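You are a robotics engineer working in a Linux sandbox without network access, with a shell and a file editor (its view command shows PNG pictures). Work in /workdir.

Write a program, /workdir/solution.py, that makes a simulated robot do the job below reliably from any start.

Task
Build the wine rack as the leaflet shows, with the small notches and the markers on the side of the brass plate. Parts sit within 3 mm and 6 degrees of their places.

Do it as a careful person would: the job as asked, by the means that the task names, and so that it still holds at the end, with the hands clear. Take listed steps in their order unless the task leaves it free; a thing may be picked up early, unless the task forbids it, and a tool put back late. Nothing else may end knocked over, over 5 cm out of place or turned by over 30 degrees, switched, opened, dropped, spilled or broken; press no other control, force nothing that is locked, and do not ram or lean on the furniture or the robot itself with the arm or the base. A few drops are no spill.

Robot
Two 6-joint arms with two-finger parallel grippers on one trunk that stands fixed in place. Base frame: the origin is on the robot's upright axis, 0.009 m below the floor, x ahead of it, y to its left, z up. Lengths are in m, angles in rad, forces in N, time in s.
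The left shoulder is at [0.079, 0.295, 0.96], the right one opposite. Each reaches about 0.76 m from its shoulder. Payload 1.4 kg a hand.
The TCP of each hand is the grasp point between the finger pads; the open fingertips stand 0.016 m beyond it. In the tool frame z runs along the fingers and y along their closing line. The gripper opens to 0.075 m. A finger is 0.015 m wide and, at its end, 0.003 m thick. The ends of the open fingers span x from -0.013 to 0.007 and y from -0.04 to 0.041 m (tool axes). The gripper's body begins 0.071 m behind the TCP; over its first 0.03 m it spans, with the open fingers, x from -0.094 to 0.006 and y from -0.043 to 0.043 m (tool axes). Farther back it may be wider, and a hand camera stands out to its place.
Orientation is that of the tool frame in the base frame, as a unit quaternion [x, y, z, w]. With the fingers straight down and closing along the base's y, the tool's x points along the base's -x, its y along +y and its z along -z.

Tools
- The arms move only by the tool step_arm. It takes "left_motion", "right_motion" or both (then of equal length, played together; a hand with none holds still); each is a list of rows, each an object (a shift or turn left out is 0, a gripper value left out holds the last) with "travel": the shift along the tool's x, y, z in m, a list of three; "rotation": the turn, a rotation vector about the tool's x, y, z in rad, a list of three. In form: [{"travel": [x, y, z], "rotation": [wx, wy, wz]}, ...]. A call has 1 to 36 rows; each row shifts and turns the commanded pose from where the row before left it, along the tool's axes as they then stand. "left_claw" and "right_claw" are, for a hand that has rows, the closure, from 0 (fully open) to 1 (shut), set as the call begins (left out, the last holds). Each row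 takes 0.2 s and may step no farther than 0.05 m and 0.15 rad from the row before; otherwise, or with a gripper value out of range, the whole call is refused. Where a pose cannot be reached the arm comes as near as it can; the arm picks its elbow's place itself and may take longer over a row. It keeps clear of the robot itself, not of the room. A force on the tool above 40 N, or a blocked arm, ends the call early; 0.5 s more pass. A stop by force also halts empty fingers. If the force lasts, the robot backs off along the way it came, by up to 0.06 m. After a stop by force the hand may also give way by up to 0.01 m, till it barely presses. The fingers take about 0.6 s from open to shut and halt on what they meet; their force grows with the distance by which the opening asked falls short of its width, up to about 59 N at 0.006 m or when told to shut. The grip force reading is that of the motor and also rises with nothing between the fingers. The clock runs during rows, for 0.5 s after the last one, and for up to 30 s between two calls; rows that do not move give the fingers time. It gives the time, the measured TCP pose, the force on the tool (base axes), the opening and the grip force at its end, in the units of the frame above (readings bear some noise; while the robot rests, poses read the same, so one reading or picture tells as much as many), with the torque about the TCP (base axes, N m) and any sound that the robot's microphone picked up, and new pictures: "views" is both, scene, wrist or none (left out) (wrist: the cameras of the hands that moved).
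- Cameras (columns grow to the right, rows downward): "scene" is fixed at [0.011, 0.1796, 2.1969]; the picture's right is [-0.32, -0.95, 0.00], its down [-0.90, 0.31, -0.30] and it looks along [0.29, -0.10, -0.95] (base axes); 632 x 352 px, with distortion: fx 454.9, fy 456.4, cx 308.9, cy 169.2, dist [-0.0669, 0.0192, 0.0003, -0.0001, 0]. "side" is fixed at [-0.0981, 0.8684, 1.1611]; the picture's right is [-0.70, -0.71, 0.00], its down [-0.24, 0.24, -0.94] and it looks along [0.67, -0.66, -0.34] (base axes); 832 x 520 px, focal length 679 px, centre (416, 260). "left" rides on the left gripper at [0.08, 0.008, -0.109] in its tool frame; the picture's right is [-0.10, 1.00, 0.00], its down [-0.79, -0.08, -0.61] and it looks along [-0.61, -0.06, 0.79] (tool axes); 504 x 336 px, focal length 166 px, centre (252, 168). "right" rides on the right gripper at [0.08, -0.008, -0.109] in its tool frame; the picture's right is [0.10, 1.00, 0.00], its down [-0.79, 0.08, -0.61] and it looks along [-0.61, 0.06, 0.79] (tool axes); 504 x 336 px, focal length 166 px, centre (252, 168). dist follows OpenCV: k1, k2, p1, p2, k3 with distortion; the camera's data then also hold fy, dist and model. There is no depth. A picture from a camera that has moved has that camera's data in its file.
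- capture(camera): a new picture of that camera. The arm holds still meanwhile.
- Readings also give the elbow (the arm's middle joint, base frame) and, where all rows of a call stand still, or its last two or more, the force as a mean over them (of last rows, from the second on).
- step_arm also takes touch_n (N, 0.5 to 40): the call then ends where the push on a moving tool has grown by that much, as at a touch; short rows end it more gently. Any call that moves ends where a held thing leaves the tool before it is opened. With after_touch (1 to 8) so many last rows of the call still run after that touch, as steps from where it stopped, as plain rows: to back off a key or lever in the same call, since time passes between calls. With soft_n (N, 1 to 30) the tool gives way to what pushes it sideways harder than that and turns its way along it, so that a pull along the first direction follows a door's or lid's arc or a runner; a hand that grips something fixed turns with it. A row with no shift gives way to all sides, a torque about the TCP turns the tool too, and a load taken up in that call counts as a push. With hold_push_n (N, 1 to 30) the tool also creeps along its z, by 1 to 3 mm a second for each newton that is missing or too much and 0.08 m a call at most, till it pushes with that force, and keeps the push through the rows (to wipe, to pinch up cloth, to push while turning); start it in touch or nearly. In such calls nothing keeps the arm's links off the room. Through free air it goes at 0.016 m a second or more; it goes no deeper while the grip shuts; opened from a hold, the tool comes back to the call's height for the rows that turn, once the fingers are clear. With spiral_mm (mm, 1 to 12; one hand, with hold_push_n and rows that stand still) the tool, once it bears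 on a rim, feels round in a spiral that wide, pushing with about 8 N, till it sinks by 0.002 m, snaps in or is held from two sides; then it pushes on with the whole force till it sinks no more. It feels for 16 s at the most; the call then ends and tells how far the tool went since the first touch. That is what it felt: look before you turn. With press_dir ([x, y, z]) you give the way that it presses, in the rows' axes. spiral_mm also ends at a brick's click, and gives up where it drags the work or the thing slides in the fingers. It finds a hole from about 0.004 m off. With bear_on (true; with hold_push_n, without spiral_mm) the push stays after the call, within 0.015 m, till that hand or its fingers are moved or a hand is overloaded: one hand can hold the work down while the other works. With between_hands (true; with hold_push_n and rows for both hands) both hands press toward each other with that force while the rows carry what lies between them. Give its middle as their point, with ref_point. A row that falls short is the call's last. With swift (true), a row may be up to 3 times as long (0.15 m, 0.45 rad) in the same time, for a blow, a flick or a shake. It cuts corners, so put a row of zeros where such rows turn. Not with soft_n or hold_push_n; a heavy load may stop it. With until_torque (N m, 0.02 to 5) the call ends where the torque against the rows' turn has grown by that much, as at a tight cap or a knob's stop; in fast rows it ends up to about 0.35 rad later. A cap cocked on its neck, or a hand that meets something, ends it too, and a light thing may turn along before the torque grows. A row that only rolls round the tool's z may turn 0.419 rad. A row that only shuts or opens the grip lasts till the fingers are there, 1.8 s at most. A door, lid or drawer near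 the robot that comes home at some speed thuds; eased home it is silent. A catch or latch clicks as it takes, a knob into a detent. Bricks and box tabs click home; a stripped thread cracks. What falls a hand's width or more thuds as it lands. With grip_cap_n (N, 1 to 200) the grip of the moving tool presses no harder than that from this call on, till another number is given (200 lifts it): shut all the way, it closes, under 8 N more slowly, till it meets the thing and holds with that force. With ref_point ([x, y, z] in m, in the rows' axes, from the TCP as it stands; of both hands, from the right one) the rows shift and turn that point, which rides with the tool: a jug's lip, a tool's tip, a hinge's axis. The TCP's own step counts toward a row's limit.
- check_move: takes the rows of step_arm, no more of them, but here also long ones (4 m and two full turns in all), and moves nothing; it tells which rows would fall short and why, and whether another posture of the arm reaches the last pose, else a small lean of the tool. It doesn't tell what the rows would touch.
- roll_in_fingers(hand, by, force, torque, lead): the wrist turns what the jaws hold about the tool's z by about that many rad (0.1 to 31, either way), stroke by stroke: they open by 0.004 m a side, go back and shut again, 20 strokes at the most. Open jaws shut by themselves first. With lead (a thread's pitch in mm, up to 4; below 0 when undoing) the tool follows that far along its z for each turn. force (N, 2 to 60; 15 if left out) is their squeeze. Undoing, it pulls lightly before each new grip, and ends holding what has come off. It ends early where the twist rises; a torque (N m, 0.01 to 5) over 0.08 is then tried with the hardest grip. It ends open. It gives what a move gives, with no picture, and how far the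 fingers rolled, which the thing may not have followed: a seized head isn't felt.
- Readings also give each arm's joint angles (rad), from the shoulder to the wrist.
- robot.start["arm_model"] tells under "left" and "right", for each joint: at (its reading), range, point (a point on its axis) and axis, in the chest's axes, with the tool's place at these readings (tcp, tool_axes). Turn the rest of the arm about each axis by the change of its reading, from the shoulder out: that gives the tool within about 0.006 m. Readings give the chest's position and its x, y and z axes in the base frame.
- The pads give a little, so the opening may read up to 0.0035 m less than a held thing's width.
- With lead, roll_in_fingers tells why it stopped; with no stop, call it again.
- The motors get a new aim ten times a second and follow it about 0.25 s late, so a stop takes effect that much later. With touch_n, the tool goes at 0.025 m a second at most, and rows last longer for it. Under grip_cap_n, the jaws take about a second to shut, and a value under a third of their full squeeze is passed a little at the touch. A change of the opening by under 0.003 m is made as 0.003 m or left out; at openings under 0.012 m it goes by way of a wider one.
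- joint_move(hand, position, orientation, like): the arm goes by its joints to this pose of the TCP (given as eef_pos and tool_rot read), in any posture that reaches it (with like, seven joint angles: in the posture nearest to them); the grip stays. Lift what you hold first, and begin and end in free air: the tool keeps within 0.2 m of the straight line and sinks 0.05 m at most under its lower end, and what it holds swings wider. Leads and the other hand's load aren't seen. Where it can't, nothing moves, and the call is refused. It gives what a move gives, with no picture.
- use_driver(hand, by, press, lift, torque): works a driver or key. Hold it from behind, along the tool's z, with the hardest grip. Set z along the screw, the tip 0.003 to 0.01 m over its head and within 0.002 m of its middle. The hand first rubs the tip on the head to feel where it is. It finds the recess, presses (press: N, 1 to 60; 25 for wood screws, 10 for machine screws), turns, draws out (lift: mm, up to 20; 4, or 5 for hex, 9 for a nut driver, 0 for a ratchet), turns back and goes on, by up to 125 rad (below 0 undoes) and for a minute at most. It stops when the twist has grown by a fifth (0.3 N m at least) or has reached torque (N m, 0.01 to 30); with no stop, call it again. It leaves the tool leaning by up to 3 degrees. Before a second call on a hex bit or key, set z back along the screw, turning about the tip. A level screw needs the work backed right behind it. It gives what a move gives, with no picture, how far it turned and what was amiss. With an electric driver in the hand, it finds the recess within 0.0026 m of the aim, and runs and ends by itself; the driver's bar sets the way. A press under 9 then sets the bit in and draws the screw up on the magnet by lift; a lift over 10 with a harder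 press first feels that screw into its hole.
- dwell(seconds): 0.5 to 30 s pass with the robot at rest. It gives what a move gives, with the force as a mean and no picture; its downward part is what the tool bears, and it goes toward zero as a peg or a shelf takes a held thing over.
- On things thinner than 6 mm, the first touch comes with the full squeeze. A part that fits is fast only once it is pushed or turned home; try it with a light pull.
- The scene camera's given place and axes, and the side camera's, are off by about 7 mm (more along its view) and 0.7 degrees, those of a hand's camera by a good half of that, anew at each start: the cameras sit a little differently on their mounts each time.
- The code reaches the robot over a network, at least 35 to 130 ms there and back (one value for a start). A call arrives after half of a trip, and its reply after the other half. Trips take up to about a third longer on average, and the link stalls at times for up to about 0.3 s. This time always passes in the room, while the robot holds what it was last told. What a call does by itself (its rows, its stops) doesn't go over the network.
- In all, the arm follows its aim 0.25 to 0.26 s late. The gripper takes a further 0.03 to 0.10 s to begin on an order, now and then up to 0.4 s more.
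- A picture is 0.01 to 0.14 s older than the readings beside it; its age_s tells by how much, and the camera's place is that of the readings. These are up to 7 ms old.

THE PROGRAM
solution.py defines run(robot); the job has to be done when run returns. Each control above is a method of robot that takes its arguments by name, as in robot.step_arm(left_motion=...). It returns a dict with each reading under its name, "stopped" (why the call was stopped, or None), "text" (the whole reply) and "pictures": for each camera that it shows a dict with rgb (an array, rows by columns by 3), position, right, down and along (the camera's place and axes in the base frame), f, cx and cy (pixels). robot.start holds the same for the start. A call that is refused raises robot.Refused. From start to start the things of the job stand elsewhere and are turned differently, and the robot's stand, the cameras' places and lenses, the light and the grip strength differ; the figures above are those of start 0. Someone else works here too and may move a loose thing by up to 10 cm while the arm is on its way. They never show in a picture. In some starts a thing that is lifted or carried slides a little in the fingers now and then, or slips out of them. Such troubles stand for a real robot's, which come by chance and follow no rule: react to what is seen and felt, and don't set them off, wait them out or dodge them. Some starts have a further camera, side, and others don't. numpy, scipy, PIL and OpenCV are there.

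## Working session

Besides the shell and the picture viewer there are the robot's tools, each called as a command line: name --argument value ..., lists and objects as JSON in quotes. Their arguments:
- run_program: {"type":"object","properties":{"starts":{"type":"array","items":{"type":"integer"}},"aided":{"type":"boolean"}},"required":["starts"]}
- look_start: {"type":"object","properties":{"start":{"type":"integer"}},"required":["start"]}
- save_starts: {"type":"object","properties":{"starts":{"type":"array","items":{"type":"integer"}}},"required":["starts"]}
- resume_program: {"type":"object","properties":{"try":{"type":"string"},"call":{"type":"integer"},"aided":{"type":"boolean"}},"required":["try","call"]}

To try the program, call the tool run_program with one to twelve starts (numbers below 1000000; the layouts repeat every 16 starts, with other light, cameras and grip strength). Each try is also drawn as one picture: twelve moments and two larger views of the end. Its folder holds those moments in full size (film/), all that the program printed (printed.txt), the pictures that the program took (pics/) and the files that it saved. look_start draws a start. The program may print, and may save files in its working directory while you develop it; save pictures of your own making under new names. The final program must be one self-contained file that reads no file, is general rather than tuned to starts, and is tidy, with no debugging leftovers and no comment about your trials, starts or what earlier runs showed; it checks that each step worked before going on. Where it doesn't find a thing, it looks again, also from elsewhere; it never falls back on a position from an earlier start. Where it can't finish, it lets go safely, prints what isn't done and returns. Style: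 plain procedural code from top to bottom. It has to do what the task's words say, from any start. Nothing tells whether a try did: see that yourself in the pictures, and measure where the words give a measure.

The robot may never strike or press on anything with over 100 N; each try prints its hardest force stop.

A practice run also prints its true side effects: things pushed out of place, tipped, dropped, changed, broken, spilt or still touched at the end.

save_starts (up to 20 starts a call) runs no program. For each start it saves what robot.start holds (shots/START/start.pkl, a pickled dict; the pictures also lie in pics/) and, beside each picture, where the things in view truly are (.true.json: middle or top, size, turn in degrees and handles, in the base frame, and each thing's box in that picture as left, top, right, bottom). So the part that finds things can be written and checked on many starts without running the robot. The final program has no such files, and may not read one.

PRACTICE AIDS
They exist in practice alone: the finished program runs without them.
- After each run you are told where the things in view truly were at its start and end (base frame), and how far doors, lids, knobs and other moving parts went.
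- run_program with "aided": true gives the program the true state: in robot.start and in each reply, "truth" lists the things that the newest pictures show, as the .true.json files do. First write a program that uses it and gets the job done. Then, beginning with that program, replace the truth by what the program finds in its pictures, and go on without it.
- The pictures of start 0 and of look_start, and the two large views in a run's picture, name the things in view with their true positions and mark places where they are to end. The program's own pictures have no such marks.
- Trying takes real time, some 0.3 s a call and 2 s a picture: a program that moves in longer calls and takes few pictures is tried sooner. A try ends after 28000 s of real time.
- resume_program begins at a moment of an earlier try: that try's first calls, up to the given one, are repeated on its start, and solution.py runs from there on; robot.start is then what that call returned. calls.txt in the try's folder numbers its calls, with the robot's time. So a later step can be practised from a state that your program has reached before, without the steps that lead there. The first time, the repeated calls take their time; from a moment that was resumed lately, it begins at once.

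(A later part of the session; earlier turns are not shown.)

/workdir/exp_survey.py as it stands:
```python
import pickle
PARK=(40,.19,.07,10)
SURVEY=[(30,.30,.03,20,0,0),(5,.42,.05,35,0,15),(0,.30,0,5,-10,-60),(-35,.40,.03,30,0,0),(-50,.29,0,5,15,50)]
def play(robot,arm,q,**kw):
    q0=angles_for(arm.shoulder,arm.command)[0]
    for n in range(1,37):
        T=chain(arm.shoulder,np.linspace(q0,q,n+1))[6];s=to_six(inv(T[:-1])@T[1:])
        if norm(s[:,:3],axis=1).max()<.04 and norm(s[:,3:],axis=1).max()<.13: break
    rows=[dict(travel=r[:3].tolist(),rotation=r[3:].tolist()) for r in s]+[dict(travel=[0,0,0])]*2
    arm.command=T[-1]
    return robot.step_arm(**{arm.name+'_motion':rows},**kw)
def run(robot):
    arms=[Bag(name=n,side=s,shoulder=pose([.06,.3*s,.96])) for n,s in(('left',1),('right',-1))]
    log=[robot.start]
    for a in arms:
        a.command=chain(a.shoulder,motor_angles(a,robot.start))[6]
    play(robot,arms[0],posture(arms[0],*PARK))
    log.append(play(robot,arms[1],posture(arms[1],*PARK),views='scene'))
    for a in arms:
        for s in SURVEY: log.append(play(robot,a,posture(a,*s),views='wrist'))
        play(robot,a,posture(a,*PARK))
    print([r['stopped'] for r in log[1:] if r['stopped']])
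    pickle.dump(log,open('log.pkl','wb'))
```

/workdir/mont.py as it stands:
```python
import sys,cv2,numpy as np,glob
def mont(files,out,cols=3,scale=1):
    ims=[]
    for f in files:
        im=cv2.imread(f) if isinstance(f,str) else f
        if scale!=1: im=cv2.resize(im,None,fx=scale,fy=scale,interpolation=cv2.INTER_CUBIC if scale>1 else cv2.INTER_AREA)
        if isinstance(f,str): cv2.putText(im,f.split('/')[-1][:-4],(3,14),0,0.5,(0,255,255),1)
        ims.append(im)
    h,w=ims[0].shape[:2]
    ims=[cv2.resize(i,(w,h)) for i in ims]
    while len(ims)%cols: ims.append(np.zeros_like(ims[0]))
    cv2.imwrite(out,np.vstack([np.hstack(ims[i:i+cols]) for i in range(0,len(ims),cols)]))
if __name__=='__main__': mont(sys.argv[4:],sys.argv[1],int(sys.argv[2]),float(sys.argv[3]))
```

run_program --starts '[16,17,18,19,20,21,22,23]' --aided true

```text
start 16: the program ran to its end; ended at 37 s after 14 calls; force stops 0; side effects: none; picture: runs/010_start16/film.png
truly, at the start (base frame, m): wine rack base middle [0.563, 0.139, 0.748], turned -81.0 degrees; bottle rail middle [0.493, 0.308, 0.757], turned 9.0 degrees; neck rail middle [0.577, -0.042, 0.757], turned 6.0 degrees; red wine marker middle [0.33, 0.141, 0.745], turned -107.0 degrees; rack post middle [0.374, 0.216, 0.766], turned -124.0 degrees; rack post middle [0.275, 0.529, 0.766], turned 115.0 degrees; rack post middle [0.344, 0.552, 0.766], turned -137.0 degrees; rack post middle [0.301, 0.462, 0.766], turned 34.0 degrees; bottle rail middle [0.443, 0.347, 0.757], turned 10.0 degrees; neck rail middle [0.584, -0.105, 0.757], turned 4.0 degrees; green wine marker middle [0.401, 0.146, 0.745], turned -153.0 degrees; rack post middle [0.375, -0.069, 0.766], turned -14.0 degrees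; rack post middle [0.521, -0.278, 0.766], turned -45.0 degrees; rack post middle [0.382, -0.213, 0.766], turned 139.0 degrees; rack post middle [0.692, -0.238, 0.766], turned -66.0 degrees; bottle rail middle [0.462, 0.429, 0.757], turned 24.0 degrees
truly, at the end (base frame, m): wine rack base middle [0.563, 0.139, 0.748], turned -81.0 degrees; bottle rail middle [0.493, 0.308, 0.757], turned 9.0 degrees; neck rail middle [0.577, -0.042, 0.757], turned 6.0 degrees; red wine marker middle [0.33, 0.141, 0.745], turned -107.0 degrees; rack post middle [0.374, 0.216, 0.766], turned -124.0 degrees; rack post middle [0.275, 0.529, 0.766], turned 115.0 degrees; rack post middle [0.344, 0.552, 0.766], turned -137.0 degrees; rack post middle [0.301, 0.462, 0.766], turned 34.0 degrees; bottle rail middle [0.443, 0.347, 0.757], turned 10.0 degrees; neck rail middle [0.584, -0.105, 0.757], turned 4.0 degrees; green wine marker middle [0.401, 0.146, 0.745], turned -153.0 degrees; rack post middle [0.375, -0.069, 0.766], turned -14.0 degrees; rack post middle [0.521, -0.278, 0.766], turned -45.0 degrees; rack post middle [0.382, -0.213, 0.766], turned 139.0 degrees; rack post middle [0.692, -0.238, 0.766], turned -66.0 degrees; bottle rail middle [0.462, 0.429, 0.757], turned 24.0 degrees
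[]

start 17: the program ran to its end; ended at 37 s after 14 calls; force stops 0; side effects: none; picture: runs/010_start17/film.png
truly, at the start (base frame, m): wine rack base middle [0.582, 0.066, 0.754], turned -76.0 degrees; bottle rail middle [0.471, 0.229, 0.763], turned -166.0 degrees; neck rail middle [0.582, -0.142, 0.763], turned 5.0 degrees; red wine marker middle [0.397, -0.179, 0.751], turned 97.0 degrees; rack post middle [0.256, 0.404, 0.772], turned 91.0 degrees; rack post middle [0.322, 0.427, 0.772], turned 180.0 degrees; rack post middle [0.445, 0.01, 0.772], turned -123.0 degrees; rack post middle [0.4, -0.037, 0.772], turned 161.0 degrees; bottle rail middle [0.51, 0.3, 0.763], turned 3.0 degrees; neck rail middle [0.584, -0.22, 0.763], turned 10.0 degrees; green wine marker middle [0.34, -0.038, 0.751], turned 44.0 degrees; rack post middle [0.443, -0.086, 0.772], turned 60.0 degrees; rack post middle [0.418, -0.393, 0.772], turned 137.0 degrees; rack post middle [0.519, -0.362, 0.772], turned 175.0 degrees; rack post middle [0.38, -0.245, 0.772], turned 37.0 degrees; bottle rail middle [0.493, 0.359, 0.763], turned 9.0 degrees
truly, at the end (base frame, m): wine rack base middle [0.582, 0.066, 0.754], turned -76.0 degrees; bottle rail middle [0.471, 0.229, 0.763], turned -166.0 degrees; neck rail middle [0.582, -0.142, 0.763], turned 5.0 degrees; red wine marker middle [0.397, -0.179, 0.751], turned 97.0 degrees; rack post middle [0.256, 0.404, 0.772], turned 91.0 degrees; rack post middle [0.322, 0.427, 0.772], turned 180.0 degrees; rack post middle [0.445, 0.01, 0.772], turned -123.0 degrees; rack post middle [0.4, -0.037, 0.772], turned 161.0 degrees; bottle rail middle [0.51, 0.3, 0.763], turned 3.0 degrees; neck rail middle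 [0.584, -0.22, 0.763], turned 10.0 degrees; green wine marker middle [0.34, -0.038, 0.751], turned 44.0 degrees; rack post middle [0.443, -0.086, 0.772], turned 60.0 degrees; rack post middle [0.418, -0.393, 0.772], turned 137.0 degrees; rack post middle [0.519, -0.362, 0.772], turned 175.0 degrees; rack post middle [0.38, -0.245, 0.772], turned 37.0 degrees; bottle rail middle [0.493, 0.359, 0.763], turned 9.0 degrees
[]

start 18: the program ran to its end; ended at 36 s after 14 calls; force stops 0; side effects: none; picture: runs/010_start18/film.png
truly, at the start (base frame, m): wine rack base middle [0.583, 0.103, 0.759], turned -89.0 degrees; bottle rail middle [0.585, 0.306, 0.768], turned -2.0 degrees; neck rail middle [0.667, -0.116, 0.768], turned -2.0 degrees; red wine marker middle [0.378, 0.177, 0.755], turned 90.0 degrees; rack post middle [0.399, 0.097, 0.777], turned -96.0 degrees; rack post middle [0.448, 0.555, 0.777], turned -73.0 degrees; rack post middle [0.367, 0.46, 0.777], turned 20.0 degrees; rack post middle [0.44, 0.166, 0.777], turned -175.0 degrees; bottle rail middle [0.47, 0.364, 0.768], turned 3.0 degrees; neck rail middle [0.594, -0.17, 0.768], turned -1.0 degrees; green wine marker middle [0.417, 0.283, 0.755], turned 72.0 degrees; rack post middle [0.432, -0.073, 0.777], turned 123.0 degrees; rack post middle [0.663, -0.393, 0.777], turned 56.0 degrees; rack post middle [0.378, -0.36, 0.777], turned 173.0 degrees; rack post middle [0.428, -0.144, 0.777], turned -109.0 degrees; bottle rail middle [0.616, 0.421, 0.768], turned 4.0 degrees
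truly, at the end (base frame, m): wine rack base middle [0.583, 0.103, 0.759], turned -89.0 degrees; bottle rail middle [0.585, 0.306, 0.768], turned -2.0 degrees; neck rail middle [0.667, -0.116, 0.768], turned -2.0 degrees; red wine marker middle [0.378, 0.177, 0.755], turned 90.0 degrees; rack post middle [0.399, 0.097, 0.777], turned -96.0 degrees; rack post middle [0.448, 0.555, 0.777], turned -73.0 degrees; rack post middle [0.367, 0.46, 0.777], turned 20.0 degrees; rack post middle [0.44, 0.166, 0.777], turned -175.0 degrees; bottle rail middle [0.47, 0.364, 0.768], turned 3.0 degrees; neck rail middle [0.594, -0.17, 0.768], turned -1.0 degrees; green wine marker middle [0.417, 0.283, 0.755], turned 72.0 degrees; rack post middle [0.432, -0.073, 0.777], turned 123.0 degrees; rack post middle [0.663, -0.393, 0.777], turned 56.0 degrees; rack post middle [0.378, -0.36, 0.777], turned 173.0 degrees; rack post middle [0.428, -0.144, 0.777], turned -109.0 degrees; bottle rail middle [0.616, 0.421, 0.768], turned 4.0 degrees
[]

start 19: the program ran to its end; ended at 37 s after 14 calls; force stops 0; side effects: none; picture: runs/010_start19/film.png
truly, at the start (base frame, m): wine rack base middle [0.521, 0.021, 0.76], turned -84.0 degrees; bottle rail middle [0.485, 0.209, 0.769], turned -1.0 degrees; neck rail middle [0.53, -0.146, 0.769], turned 2.0 degrees; red wine marker middle [0.324, 0.164, 0.756], turned -44.0 degrees; rack post middle [0.442, 0.333, 0.778], turned 21.0 degrees; rack post middle [0.284, 0.346, 0.778], turned 92.0 degrees; rack post middle [0.413, 0.538, 0.778], turned 48.0 degrees; rack post middle [0.37, 0.378, 0.778], turned 140.0 degrees; bottle rail middle [0.475, 0.281, 0.769], turned 0.0 degrees; neck rail middle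 [0.447, -0.217, 0.769], turned 9.0 degrees; green wine marker middle [0.364, -0.032, 0.756], turned 55.0 degrees; rack post middle [0.322, -0.31, 0.778], turned 125.0 degrees; rack post middle [0.299, 0.101, 0.778], turned 67.0 degrees; rack post middle [0.313, -0.086, 0.778], turned 97.0 degrees; rack post middle [0.314, -0.41, 0.778], turned 124.0 degrees; bottle rail middle [0.591, 0.388, 0.769], turned 12.0 degrees
truly, at the end (base frame, m): wine rack base middle [0.521, 0.021, 0.76], turned -84.0 degrees; bottle rail middle [0.485, 0.209, 0.769], turned -1.0 degrees; neck rail middle [0.53, -0.146, 0.769], turned 2.0 degrees; red wine marker middle [0.324, 0.164, 0.756], turned -44.0 degrees; rack post middle [0.442, 0.333, 0.778], turned 21.0 degrees; rack post middle [0.284, 0.346, 0.778], turned 92.0 degrees; rack post middle [0.413, 0.538, 0.778], turned 48.0 degrees; rack post middle [0.37, 0.378, 0.778], turned 140.0 degrees; bottle rail middle [0.475, 0.281, 0.769], turned 0.0 degrees; neck rail middle [0.447, -0.217, 0.769], turned 9.0 degrees; green wine marker middle [0.364, -0.032, 0.756], turned 55.0 degrees; rack post middle [0.322, -0.31, 0.778], turned 125.0 degrees; rack post middle [0.299, 0.101, 0.778], turned 67.0 degrees; rack post middle [0.313, -0.086, 0.778], turned 97.0 degrees; rack post middle [0.314, -0.41, 0.778], turned 124.0 degrees; bottle rail middle [0.591, 0.388, 0.769], turned 12.0 degrees
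[]

start 20: the program ran to its end; ended at 37 s after 14 calls; force stops 0; side effects: none; picture: runs/010_start20/film.png
truly, at the start (base frame, m): wine rack base middle [0.617, -0.156, 0.751], turned -99.0 degrees; bottle rail middle [0.611, 0.04, 0.76], turned -24.0 degrees; neck rail middle [0.562, -0.322, 0.76], turned -14.0 degrees; red wine marker middle [0.425, 0.114, 0.747], turned 176.0 degrees; rack post middle [0.551, 0.23, 0.769], turned 80.0 degrees; rack post middle [0.402, 0.066, 0.769], turned 89.0 degrees; rack post middle [0.446, -0.015, 0.769], turned -139.0 degrees; rack post middle [0.448, 0.209, 0.769], turned 84.0 degrees; bottle rail middle [0.627, 0.119, 0.76], turned -12.0 degrees; neck rail middle [0.525, -0.375, 0.76], turned -21.0 degrees; green wine marker middle [0.325, -0.333, 0.747], turned 126.0 degrees; rack post middle [0.385, -0.245, 0.769], turned 35.0 degrees; rack post middle [0.45, -0.121, 0.769], turned 41.0 degrees; rack post middle [0.294, -0.453, 0.769], turned 93.0 degrees; rack post middle [0.47, -0.181, 0.769], turned -6.0 degrees; bottle rail middle [0.786, 0.132, 0.76], turned 165.0 degrees
truly, at the end (base frame, m): wine rack base middle [0.617, -0.156, 0.751], turned -99.0 degrees; bottle rail middle [0.611, 0.04, 0.76], turned -24.0 degrees; neck rail middle [0.562, -0.322, 0.76], turned -14.0 degrees; red wine marker middle [0.425, 0.114, 0.747], turned 176.0 degrees; rack post middle [0.551, 0.23, 0.769], turned 80.0 degrees; rack post middle [0.402, 0.066, 0.769], turned 89.0 degrees; rack post middle [0.446, -0.015, 0.769], turned -139.0 degrees; rack post middle [0.448, 0.209, 0.769], turned 84.0 degrees; bottle rail middle [0.627, 0.119, 0.76], turned -12.0 degrees; neck rail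 middle [0.525, -0.375, 0.76], turned -21.0 degrees; green wine marker middle [0.325, -0.333, 0.747], turned 126.0 degrees; rack post middle [0.385, -0.245, 0.769], turned 35.0 degrees; rack post middle [0.45, -0.121, 0.769], turned 41.0 degrees; rack post middle [0.294, -0.453, 0.769], turned 93.0 degrees; rack post middle [0.47, -0.181, 0.769], turned -6.0 degrees; bottle rail middle [0.786, 0.132, 0.76], turned 165.0 degrees
[]

start 21: the program ran to its end; ended at 37 s after 14 calls; force stops 0; side effects: none; picture: runs/010_start21/film.png
truly, at the start (base frame, m): wine rack base middle [0.477, -0.022, 0.748], turned -98.0 degrees; bottle rail middle [0.495, 0.174, 0.757], turned -10.0 degrees; neck rail middle [0.428, -0.205, 0.757], turned -6.0 degrees; red wine marker middle [0.335, 0.342, 0.745], turned 116.0 degrees; rack post middle [0.291, -0.102, 0.766], turned 179.0 degrees; rack post middle [0.478, 0.408, 0.766], turned 141.0 degrees; rack post middle [0.414, 0.365, 0.766], turned 129.0 degrees; rack post middle [0.292, 0.261, 0.766], turned 94.0 degrees; bottle rail middle [0.617, 0.209, 0.757], turned 168.0 degrees; neck rail middle [0.418, -0.275, 0.757], turned -6.0 degrees; green wine marker middle [0.296, 0.045, 0.745], turned -82.0 degrees; rack post middle [0.23, -0.111, 0.766], turned -20.0 degrees; rack post middle [0.349, 0.092, 0.766], turned -172.0 degrees; rack post middle [0.419, -0.376, 0.766], turned 15.0 degrees; rack post middle [0.202, -0.331, 0.766], turned 151.0 degrees; bottle rail middle [0.581, 0.298, 0.757], turned -18.0 degrees
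truly, at the end (base frame, m): wine rack base middle [0.477, -0.022, 0.748], turned -98.0 degrees; bottle rail middle [0.495, 0.174, 0.757], turned -10.0 degrees; neck rail middle [0.428, -0.205, 0.757], turned -6.0 degrees; red wine marker middle [0.335, 0.342, 0.745], turned 116.0 degrees; rack post middle [0.291, -0.102, 0.766], turned 179.0 degrees; rack post middle [0.478, 0.408, 0.766], turned 141.0 degrees; rack post middle [0.414, 0.365, 0.766], turned 129.0 degrees; rack post middle [0.292, 0.261, 0.766], turned 94.0 degrees; bottle rail middle [0.617, 0.209, 0.757], turned 168.0 degrees; neck rail middle [0.418, -0.275, 0.757], turned -6.0 degrees; green wine marker middle [0.296, 0.045, 0.745], turned -82.0 degrees; rack post middle [0.23, -0.111, 0.766], turned -20.0 degrees; rack post middle [0.349, 0.092, 0.766], turned -172.0 degrees; rack post middle [0.419, -0.376, 0.766], turned 15.0 degrees; rack post middle [0.202, -0.331, 0.766], turned 151.0 degrees; bottle rail middle [0.581, 0.298, 0.757], turned -18.0 degrees
[]

start 22: the program ran to its end; ended at 36 s after 14 calls; force stops 0; side effects: none; picture: runs/010_start22/film.png
truly, at the start (base frame, m): wine rack base middle [0.606, -0.012, 0.75], turned -99.0 degrees; bottle rail middle [0.562, 0.214, 0.759], turned -12.0 degrees; neck rail middle [0.552, -0.199, 0.759], turned -14.0 degrees; red wine marker middle [0.49, 0.166, 0.746], turned -160.0 degrees; rack post middle [0.458, 0.415, 0.768], turned -83.0 degrees; rack post middle [0.579, 0.449, 0.768], turned -69.0 degrees; rack post middle [0.433, 0.194, 0.768], turned 34.0 degrees; rack post middle [0.417, 0.332, 0.768], turned 71.0 degrees; bottle rail middle [0.717, 0.242, 0.759], turned -9.0 degrees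; neck rail middle [0.498, -0.251, 0.759], turned -15.0 degrees; green wine marker middle [0.427, 0.066, 0.746], turned -158.0 degrees; rack post middle [0.439, -0.079, 0.768], turned 129.0 degrees; rack post middle [0.424, -0.333, 0.768], turned -60.0 degrees; rack post middle [0.343, -0.346, 0.768], turned -79.0 degrees; rack post middle [0.381, -0.279, 0.768], turned -37.0 degrees; bottle rail middle [0.651, 0.343, 0.759], turned -21.0 degrees
truly, at the end (base frame, m): wine rack base middle [0.606, -0.012, 0.75], turned -99.0 degrees; bottle rail middle [0.562, 0.214, 0.759], turned -12.0 degrees; neck rail middle [0.552, -0.199, 0.759], turned -14.0 degrees; red wine marker middle [0.49, 0.166, 0.746], turned -160.0 degrees; rack post middle [0.458, 0.415, 0.768], turned -83.0 degrees; rack post middle [0.579, 0.449, 0.768], turned -69.0 degrees; rack post middle [0.433, 0.194, 0.768], turned 34.0 degrees; rack post middle [0.417, 0.332, 0.768], turned 71.0 degrees; bottle rail middle [0.717, 0.242, 0.759], turned -9.0 degrees; neck rail middle [0.498, -0.251, 0.759], turned -15.0 degrees; green wine marker middle [0.427, 0.066, 0.746], turned -158.0 degrees; rack post middle [0.439, -0.079, 0.768], turned 129.0 degrees; rack post middle [0.424, -0.333, 0.768], turned -60.0 degrees; rack post middle [0.343, -0.346, 0.768], turned -79.0 degrees; rack post middle [0.381, -0.279, 0.768], turned -37.0 degrees; bottle rail middle [0.651, 0.343, 0.759], turned -21.0 degrees
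[]

start 23: the program ran to its end; ended at 36 s after 14 calls; force stops 0; side effects: none; picture: runs/010_start23/film.png
truly, at the start (base frame, m): wine rack base middle [0.603, 0.078, 0.761], turned -84.0 degrees; bottle rail middle [0.677, 0.309, 0.77], turned 2.0 degrees; neck rail middle [0.608, -0.098, 0.77], turned -4.0 degrees; red wine marker middle [0.402, 0.097, 0.758], turned -156.0 degrees; rack post middle [0.422, 0.164, 0.779], turned 149.0 degrees; rack post middle [0.432, 0.033, 0.779], turned -35.0 degrees; rack post middle [0.491, 0.28, 0.779], turned -63.0 degrees; rack post middle [0.676, 0.427, 0.779], turned 31.0 degrees; bottle rail middle [0.518, 0.355, 0.77], turned 0.0 degrees; neck rail middle [0.564, -0.184, 0.77], turned -8.0 degrees; green wine marker middle [0.357, 0.257, 0.758], turned 22.0 degrees; rack post middle [0.4, -0.153, 0.779], turned -66.0 degrees; rack post middle [0.404, -0.066, 0.779], turned -4.0 degrees; rack post middle [0.458, 0.096, 0.779], turned 116.0 degrees; rack post middle [0.414, -0.369, 0.779], turned 4.0 degrees; bottle rail middle [0.546, 0.606, 0.77], turned 173.0 degrees
truly, at the end (base frame, m): wine rack base middle [0.603, 0.078, 0.761], turned -84.0 degrees; bottle rail middle [0.677, 0.309, 0.77], turned 2.0 degrees; neck rail middle [0.608, -0.098, 0.77], turned -4.0 degrees; red wine marker middle [0.402, 0.097, 0.758], turned -156.0 degrees; rack post middle [0.422, 0.164, 0.779], turned 149.0 degrees; rack post middle [0.432, 0.033, 0.779], turned -35.0 degrees; rack post middle [0.491, 0.28, 0.779], turned -63.0 degrees; rack post middle [0.676, 0.427, 0.779], turned 31.0 degrees; bottle rail middle [0.518, 0.355, 0.77], turned 0.0 degrees; neck rail middle [0.564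, -0.184, 0.77], turned -8.0 degrees; green wine marker middle [0.357, 0.257, 0.758], turned 22.0 degrees; rack post middle [0.4, -0.153, 0.779], turned -66.0 degrees; rack post middle [0.404, -0.066, 0.779], turned -4.0 degrees; rack post middle [0.458, 0.096, 0.779], turned 116.0 degrees; rack post middle [0.414, -0.369, 0.779], turned 4.0 degrees; bottle rail middle [0.546, 0.606, 0.77], turned 173.0 degrees
[]
```

run_program --starts '[24,25,26,27,28,29,30,31]' --aided true

```text
start 24: the program ran to its end; ended at 37 s after 14 calls; force stops 0; side effects: none; picture: runs/011_start24/film.png
truly, at the start (base frame, m): wine rack base middle [0.452, -0.089, 0.761], turned -95.0 degrees; bottle rail middle [0.443, 0.083, 0.77], turned -9.0 degrees; neck rail middle [0.445, -0.28, 0.77], turned -8.0 degrees; red wine marker middle [0.279, 0.022, 0.757], turned -22.0 degrees; rack post middle [0.357, 0.364, 0.779], turned -149.0 degrees; rack post middle [0.395, 0.41, 0.779], turned 123.0 degrees; rack post middle [0.242, 0.266, 0.779], turned 21.0 degrees; rack post middle [0.313, 0.309, 0.779], turned -70.0 degrees; bottle rail middle [0.496, 0.14, 0.77], turned -17.0 degrees; neck rail middle [0.372, -0.352, 0.77], turned -1.0 degrees; green wine marker middle [0.27, -0.045, 0.757], turned 35.0 degrees; rack post middle [0.284, -0.218, 0.779], turned -97.0 degrees; rack post middle [0.209, -0.26, 0.779], turned -79.0 degrees; rack post middle [0.233, -0.179, 0.779], turned -109.0 degrees; rack post middle [0.234, -0.57, 0.779], turned -24.0 degrees; bottle rail middle [0.462, 0.206, 0.77], turned -9.0 degrees
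truly, at the end (base frame, m): wine rack base middle [0.452, -0.089, 0.761], turned -95.0 degrees; bottle rail middle [0.443, 0.083, 0.77], turned -9.0 degrees; neck rail middle [0.445, -0.28, 0.77], turned -8.0 degrees; red wine marker middle [0.279, 0.022, 0.757], turned -22.0 degrees; rack post middle [0.357, 0.364, 0.779], turned -149.0 degrees; rack post middle [0.395, 0.41, 0.779], turned 123.0 degrees; rack post middle [0.242, 0.266, 0.779], turned 21.0 degrees; rack post middle [0.313, 0.309, 0.779], turned -70.0 degrees; bottle rail middle [0.496, 0.14, 0.77], turned -17.0 degrees; neck rail middle [0.372, -0.352, 0.77], turned -1.0 degrees; green wine marker middle [0.27, -0.045, 0.757], turned 35.0 degrees; rack post middle [0.284, -0.218, 0.779], turned -97.0 degrees; rack post middle [0.209, -0.26, 0.779], turned -79.0 degrees; rack post middle [0.233, -0.179, 0.779], turned -109.0 degrees; rack post middle [0.234, -0.57, 0.779], turned -24.0 degrees; bottle rail middle [0.462, 0.206, 0.77], turned -9.0 degrees
[]

start 25: the program ran to its end; ended at 38 s after 14 calls; force stops 0; side effects: none; picture: runs/011_start25/film.png
truly, at the start (base frame, m): wine rack base middle [0.456, 0.001, 0.752], turned -101.0 degrees; bottle rail middle [0.492, 0.187, 0.761], turned -12.0 degrees; neck rail middle [0.473, -0.203, 0.761], turned -2.0 degrees; red wine marker middle [0.25, 0.076, 0.749], turned -112.0 degrees; rack post middle [0.269, 0.224, 0.77], turned -59.0 degrees; rack post middle [0.306, 0.176, 0.77], turned -110.0 degrees; rack post middle [0.292, -0.033, 0.77], turned 53.0 degrees; rack post middle [0.364, 0.428, 0.77], turned 13.0 degrees; bottle rail middle [0.539, 0.268, 0.761], turned -19.0 degrees; neck rail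 middle [0.353, -0.261, 0.761], turned 169.0 degrees; green wine marker middle [0.234, -0.059, 0.749], turned 79.0 degrees; rack post middle [0.318, -0.43, 0.77], turned 168.0 degrees; rack post middle [0.316, 0.031, 0.77], turned 105.0 degrees; rack post middle [0.237, -0.004, 0.77], turned 103.0 degrees; rack post middle [0.22, -0.309, 0.77], turned -121.0 degrees; bottle rail middle [0.312, 0.448, 0.761], turned 83.0 degrees
truly, at the end (base frame, m): wine rack base middle [0.456, 0.001, 0.752], turned -101.0 degrees; bottle rail middle [0.492, 0.187, 0.761], turned -12.0 degrees; neck rail middle [0.473, -0.203, 0.761], turned -2.0 degrees; red wine marker middle [0.25, 0.076, 0.749], turned -112.0 degrees; rack post middle [0.269, 0.224, 0.77], turned -59.0 degrees; rack post middle [0.306, 0.176, 0.77], turned -110.0 degrees; rack post middle [0.292, -0.033, 0.77], turned 53.0 degrees; rack post middle [0.364, 0.428, 0.77], turned 13.0 degrees; bottle rail middle [0.539, 0.268, 0.761], turned -19.0 degrees; neck rail middle [0.353, -0.261, 0.761], turned 169.0 degrees; green wine marker middle [0.234, -0.059, 0.749], turned 79.0 degrees; rack post middle [0.318, -0.43, 0.77], turned 168.0 degrees; rack post middle [0.316, 0.031, 0.77], turned 105.0 degrees; rack post middle [0.237, -0.004, 0.77], turned 103.0 degrees; rack post middle [0.22, -0.309, 0.77], turned -121.0 degrees; bottle rail middle [0.312, 0.448, 0.761], turned 83.0 degrees
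[]

start 26: the program ran to its end; ended at 37 s after 14 calls; force stops 0; side effects: none; picture: runs/011_start26/film.png
truly, at the start (base frame, m): wine rack base middle [0.536, 0.069, 0.76], turned -2.0 degrees; bottle rail middle [0.487, 0.305, 0.769], turned -6.0 degrees; neck rail middle [0.548, -0.071, 0.769], turned -1.0 degrees; red wine marker middle [0.339, 0.067, 0.757], turned -119.0 degrees; rack post middle [0.332, 0.194, 0.778], turned -29.0 degrees; rack post middle [0.58, 0.218, 0.778], turned 112.0 degrees; rack post middle [0.41, 0.239, 0.778], turned 38.0 degrees; rack post middle [0.748, 0.481, 0.778], turned -148.0 degrees; bottle rail middle [0.511, 0.381, 0.769], turned -4.0 degrees; neck rail middle [0.536, -0.122, 0.769], turned -3.0 degrees; green wine marker middle [0.523, 0.228, 0.757], turned -118.0 degrees; rack post middle [0.431, -0.169, 0.778], turned 148.0 degrees; rack post middle [0.35, -0.093, 0.778], turned 0.0 degrees; rack post middle [0.34, -0.231, 0.778], turned 50.0 degrees; rack post middle [0.303, -0.126, 0.778], turned -70.0 degrees; bottle rail middle [0.529, 0.43, 0.769], turned -1.0 degrees
truly, at the end (base frame, m): wine rack base middle [0.536, 0.069, 0.76], turned -2.0 degrees; bottle rail middle [0.487, 0.305, 0.769], turned -6.0 degrees; neck rail middle [0.548, -0.071, 0.769], turned -1.0 degrees; red wine marker middle [0.339, 0.067, 0.757], turned -119.0 degrees; rack post middle [0.332, 0.194, 0.778], turned -29.0 degrees; rack post middle [0.58, 0.218, 0.778], turned 112.0 degrees; rack post middle [0.41, 0.239, 0.778], turned 38.0 degrees; rack post middle [0.748, 0.481, 0.778], turned -148.0 degrees; bottle rail middle [0.511, 0.381, 0.769], turned -4.0 degrees; neck rail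 middle [0.536, -0.122, 0.769], turned -3.0 degrees; green wine marker middle [0.523, 0.228, 0.757], turned -118.0 degrees; rack post middle [0.431, -0.169, 0.778], turned 148.0 degrees; rack post middle [0.35, -0.093, 0.778], turned 0.0 degrees; rack post middle [0.34, -0.231, 0.778], turned 50.0 degrees; rack post middle [0.303, -0.126, 0.778], turned -70.0 degrees; bottle rail middle [0.529, 0.43, 0.769], turned -1.0 degrees
[]

start 27: the program ran to its end; ended at 36 s after 14 calls; force stops 0; side effects: none; picture: runs/011_start27/film.png
truly, at the start (base frame, m): wine rack base middle [0.558, 0.018, 0.762], turned -105.0 degrees; bottle rail middle [0.571, 0.2, 0.771], turned 173.0 degrees; neck rail middle [0.443, -0.145, 0.771], turned -11.0 degrees; red wine marker middle [0.418, 0.28, 0.759], turned 109.0 degrees; rack post middle [0.482, 0.427, 0.78], turned 136.0 degrees; rack post middle [0.409, 0.203, 0.78], turned -111.0 degrees; rack post middle [0.564, 0.465, 0.78], turned 155.0 degrees; rack post middle [0.714, 0.447, 0.78], turned 26.0 degrees; bottle rail middle [0.606, 0.272, 0.771], turned -15.0 degrees; neck rail middle [0.488, -0.213, 0.771], turned -8.0 degrees; green wine marker middle [0.373, 0.055, 0.759], turned 166.0 degrees; rack post middle [0.3, -0.251, 0.78], turned -103.0 degrees; rack post middle [0.361, -0.085, 0.78], turned -102.0 degrees; rack post middle [0.432, -0.307, 0.78], turned 9.0 degrees; rack post middle [0.365, -0.013, 0.78], turned 43.0 degrees; bottle rail middle [0.665, 0.323, 0.771], turned -6.0 degrees
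truly, at the end (base frame, m): wine rack base middle [0.558, 0.018, 0.762], turned -105.0 degrees; bottle rail middle [0.571, 0.2, 0.771], turned 173.0 degrees; neck rail middle [0.443, -0.145, 0.771], turned -11.0 degrees; red wine marker middle [0.418, 0.28, 0.759], turned 109.0 degrees; rack post middle [0.482, 0.427, 0.78], turned 136.0 degrees; rack post middle [0.409, 0.203, 0.78], turned -111.0 degrees; rack post middle [0.564, 0.465, 0.78], turned 155.0 degrees; rack post middle [0.714, 0.447, 0.78], turned 26.0 degrees; bottle rail middle [0.606, 0.272, 0.771], turned -15.0 degrees; neck rail middle [0.488, -0.213, 0.771], turned -8.0 degrees; green wine marker middle [0.373, 0.055, 0.759], turned 166.0 degrees; rack post middle [0.3, -0.251, 0.78], turned -103.0 degrees; rack post middle [0.361, -0.085, 0.78], turned -102.0 degrees; rack post middle [0.432, -0.307, 0.78], turned 9.0 degrees; rack post middle [0.365, -0.013, 0.78], turned 43.0 degrees; bottle rail middle [0.665, 0.323, 0.771], turned -6.0 degrees
[]

start 28: the program ran to its end; ended at 38 s after 14 calls; force stops 0; side effects: none; picture: runs/011_start28/film.png
truly, at the start (base frame, m): wine rack base middle [0.451, 0.079, 0.751], turned -95.0 degrees; bottle rail middle [0.506, 0.258, 0.76], turned -15.0 degrees; neck rail middle [0.437, -0.105, 0.76], turned -3.0 degrees; red wine marker middle [0.261, 0.27, 0.747], turned -138.0 degrees; rack post middle [0.306, 0.384, 0.769], turned 42.0 degrees; rack post middle [0.305, -0.003, 0.769], turned -132.0 degrees; rack post middle [0.474, 0.548, 0.769], turned 97.0 degrees; rack post middle [0.611, 0.561, 0.769], turned 85.0 degrees; bottle rail middle [0.463, 0.362, 0.76], turned -5.0 degrees; neck rail middle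 [0.415, -0.153, 0.76], turned -6.0 degrees; green wine marker middle [0.298, 0.156, 0.747], turned -136.0 degrees; rack post middle [0.243, 0.153, 0.769], turned -172.0 degrees; rack post middle [0.357, 0.27, 0.769], turned 1.0 degrees; rack post middle [0.237, -0.126, 0.769], turned -89.0 degrees; rack post middle [0.252, -0.29, 0.769], turned 25.0 degrees; bottle rail middle [0.477, 0.41, 0.76], turned -6.0 degrees
truly, at the end (base frame, m): wine rack base middle [0.451, 0.079, 0.751], turned -95.0 degrees; bottle rail middle [0.506, 0.258, 0.76], turned -15.0 degrees; neck rail middle [0.437, -0.105, 0.76], turned -3.0 degrees; red wine marker middle [0.261, 0.27, 0.747], turned -138.0 degrees; rack post middle [0.306, 0.384, 0.769], turned 42.0 degrees; rack post middle [0.305, -0.003, 0.769], turned -132.0 degrees; rack post middle [0.474, 0.548, 0.769], turned 97.0 degrees; rack post middle [0.611, 0.561, 0.769], turned 85.0 degrees; bottle rail middle [0.463, 0.362, 0.76], turned -5.0 degrees; neck rail middle [0.415, -0.153, 0.76], turned -6.0 degrees; green wine marker middle [0.298, 0.156, 0.747], turned -136.0 degrees; rack post middle [0.243, 0.153, 0.769], turned -172.0 degrees; rack post middle [0.357, 0.27, 0.769], turned 1.0 degrees; rack post middle [0.237, -0.126, 0.769], turned -89.0 degrees; rack post middle [0.252, -0.29, 0.769], turned 25.0 degrees; bottle rail middle [0.477, 0.41, 0.76], turned -6.0 degrees
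[]

start 29: the program ran to its end; ended at 38 s after 14 calls; force stops 0; side effects: none; picture: runs/011_start29/film.png
truly, at the start (base frame, m): wine rack base middle [0.495, 0.008, 0.751], turned -4.0 degrees; bottle rail middle [0.552, 0.155, 0.76], turned -12.0 degrees; neck rail middle [0.58, -0.511, 0.76], turned -172.0 degrees; red wine marker middle [0.335, -0.202, 0.748], turned 129.0 degrees; rack post middle [0.367, 0.331, 0.769], turned 110.0 degrees; rack post middle [0.432, 0.419, 0.769], turned -98.0 degrees; rack post middle [0.311, 0.072, 0.769], turned -109.0 degrees; rack post middle [0.333, 0.137, 0.769], turned 117.0 degrees; bottle rail middle [0.646, 0.414, 0.76], turned -29.0 degrees; neck rail middle [0.495, -0.217, 0.76], turned 18.0 degrees; green wine marker middle [0.292, -0.074, 0.748], turned -79.0 degrees; rack post middle [0.306, 0.001, 0.769], turned 24.0 degrees; rack post middle [0.274, -0.145, 0.769], turned 124.0 degrees; rack post middle [0.272, -0.23, 0.769], turned 107.0 degrees; rack post middle [0.334, -0.123, 0.769], turned -86.0 degrees; bottle rail middle [0.538, 0.242, 0.76], turned -8.0 degrees
truly, at the end (base frame, m): wine rack base middle [0.495, 0.008, 0.751], turned -4.0 degrees; bottle rail middle [0.552, 0.155, 0.76], turned -12.0 degrees; neck rail middle [0.58, -0.511, 0.76], turned -172.0 degrees; red wine marker middle [0.335, -0.202, 0.748], turned 129.0 degrees; rack post middle [0.367, 0.331, 0.769], turned 110.0 degrees; rack post middle [0.432, 0.419, 0.769], turned -98.0 degrees; rack post middle [0.311, 0.072, 0.769], turned -109.0 degrees; rack post middle [0.333, 0.137, 0.769], turned 117.0 degrees; bottle rail middle [0.646, 0.414, 0.76], turned -29.0 degrees; neck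 rail middle [0.495, -0.217, 0.76], turned 18.0 degrees; green wine marker middle [0.292, -0.074, 0.748], turned -79.0 degrees; rack post middle [0.306, 0.001, 0.769], turned 24.0 degrees; rack post middle [0.274, -0.145, 0.769], turned 124.0 degrees; rack post middle [0.272, -0.23, 0.769], turned 107.0 degrees; rack post middle [0.334, -0.123, 0.769], turned -86.0 degrees; bottle rail middle [0.538, 0.242, 0.76], turned -8.0 degrees
[]

start 30: the program ran to its end; ended at 38 s after 14 calls; force stops 0; side effects: none; picture: runs/011_start30/film.png
truly, at the start (base frame, m): wine rack base middle [0.554, 0.073, 0.754], turned -89.0 degrees; bottle rail middle [0.545, 0.249, 0.763], turned -8.0 degrees; neck rail middle [0.543, -0.123, 0.763], turned 164.0 degrees; red wine marker middle [0.313, 0.089, 0.751], turned 80.0 degrees; rack post middle [0.453, 0.427, 0.772], turned 129.0 degrees; rack post middle [0.393, 0.372, 0.772], turned -25.0 degrees; rack post middle [0.372, 0.427, 0.772], turned -10.0 degrees; rack post middle [0.403, 0.166, 0.772], turned -36.0 degrees; bottle rail middle [0.631, 0.333, 0.763], turned 4.0 degrees; neck rail middle [0.528, -0.196, 0.763], turned -6.0 degrees; green wine marker middle [0.306, -0.066, 0.751], turned -146.0 degrees; rack post middle [0.357, -0.12, 0.772], turned 21.0 degrees; rack post middle [0.25, -0.3, 0.772], turned -79.0 degrees; rack post middle [0.306, 0.007, 0.772], turned 162.0 degrees; rack post middle [0.269, -0.258, 0.772], turned 89.0 degrees; bottle rail middle [0.473, 0.48, 0.763], turned -9.0 degrees
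truly, at the end (base frame, m): wine rack base middle [0.554, 0.073, 0.754], turned -89.0 degrees; bottle rail middle [0.545, 0.249, 0.763], turned -8.0 degrees; neck rail middle [0.543, -0.123, 0.763], turned 164.0 degrees; red wine marker middle [0.313, 0.089, 0.751], turned 80.0 degrees; rack post middle [0.453, 0.427, 0.772], turned 129.0 degrees; rack post middle [0.393, 0.372, 0.772], turned -25.0 degrees; rack post middle [0.372, 0.427, 0.772], turned -10.0 degrees; rack post middle [0.403, 0.166, 0.772], turned -36.0 degrees; bottle rail middle [0.631, 0.333, 0.763], turned 4.0 degrees; neck rail middle [0.528, -0.196, 0.763], turned -6.0 degrees; green wine marker middle [0.306, -0.066, 0.751], turned -146.0 degrees; rack post middle [0.357, -0.12, 0.772], turned 21.0 degrees; rack post middle [0.25, -0.3, 0.772], turned -79.0 degrees; rack post middle [0.306, 0.007, 0.772], turned 162.0 degrees; rack post middle [0.269, -0.258, 0.772], turned 89.0 degrees; bottle rail middle [0.473, 0.48, 0.763], turned -9.0 degrees
[]

start 31: the program ran to its end; ended at 37 s after 14 calls; force stops 0; side effects: none; picture: runs/011_start31/film.png
truly, at the start (base frame, m): wine rack base middle [0.484, 0.152, 0.763], turned -83.0 degrees; bottle rail middle [0.419, 0.343, 0.772], turned 4.0 degrees; neck rail middle [0.44, -0.044, 0.772], turned -5.0 degrees; red wine marker middle [0.297, 0.208, 0.759], turned 110.0 degrees; rack post middle [0.227, 0.142, 0.781], turned 94.0 degrees; rack post middle [0.247, 0.473, 0.781], turned -77.0 degrees; rack post middle [0.374, 0.608, 0.781], turned -44.0 degrees; rack post middle [0.315, 0.392, 0.781], turned 172.0 degrees; bottle rail middle [0.478, 0.391, 0.772], turned 1.0 degrees; neck rail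 middle [0.445, -0.118, 0.772], turned 6.0 degrees; green wine marker middle [0.243, 0.399, 0.759], turned -16.0 degrees; rack post middle [0.28, 0.278, 0.781], turned -41.0 degrees; rack post middle [0.279, 0.011, 0.781], turned 157.0 degrees; rack post middle [0.354, -0.296, 0.781], turned -137.0 degrees; rack post middle [0.299, -0.301, 0.781], turned 57.0 degrees; bottle rail middle [0.422, 0.442, 0.772], turned -1.0 degrees
truly, at the end (base frame, m): wine rack base middle [0.484, 0.152, 0.763], turned -83.0 degrees; bottle rail middle [0.419, 0.343, 0.772], turned 4.0 degrees; neck rail middle [0.44, -0.044, 0.772], turned -5.0 degrees; red wine marker middle [0.297, 0.208, 0.759], turned 110.0 degrees; rack post middle [0.227, 0.142, 0.781], turned 94.0 degrees; rack post middle [0.247, 0.473, 0.781], turned -77.0 degrees; rack post middle [0.374, 0.608, 0.781], turned -44.0 degrees; rack post middle [0.315, 0.392, 0.781], turned 172.0 degrees; bottle rail middle [0.478, 0.391, 0.772], turned 1.0 degrees; neck rail middle [0.445, -0.118, 0.772], turned 6.0 degrees; green wine marker middle [0.243, 0.399, 0.759], turned -16.0 degrees; rack post middle [0.28, 0.278, 0.781], turned -41.0 degrees; rack post middle [0.279, 0.011, 0.781], turned 157.0 degrees; rack post middle [0.354, -0.296, 0.781], turned -137.0 degrees; rack post middle [0.299, -0.301, 0.781], turned 57.0 degrees; bottle rail middle [0.422, 0.442, 0.772], turned -1.0 degrees
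[]
```

```bash
cd /workdir
python3 mont.py v/a.png 4 0.9 $(ls runs/010_start20/pics/0*.png | tail -n 11)
```

```text
(no output)
```

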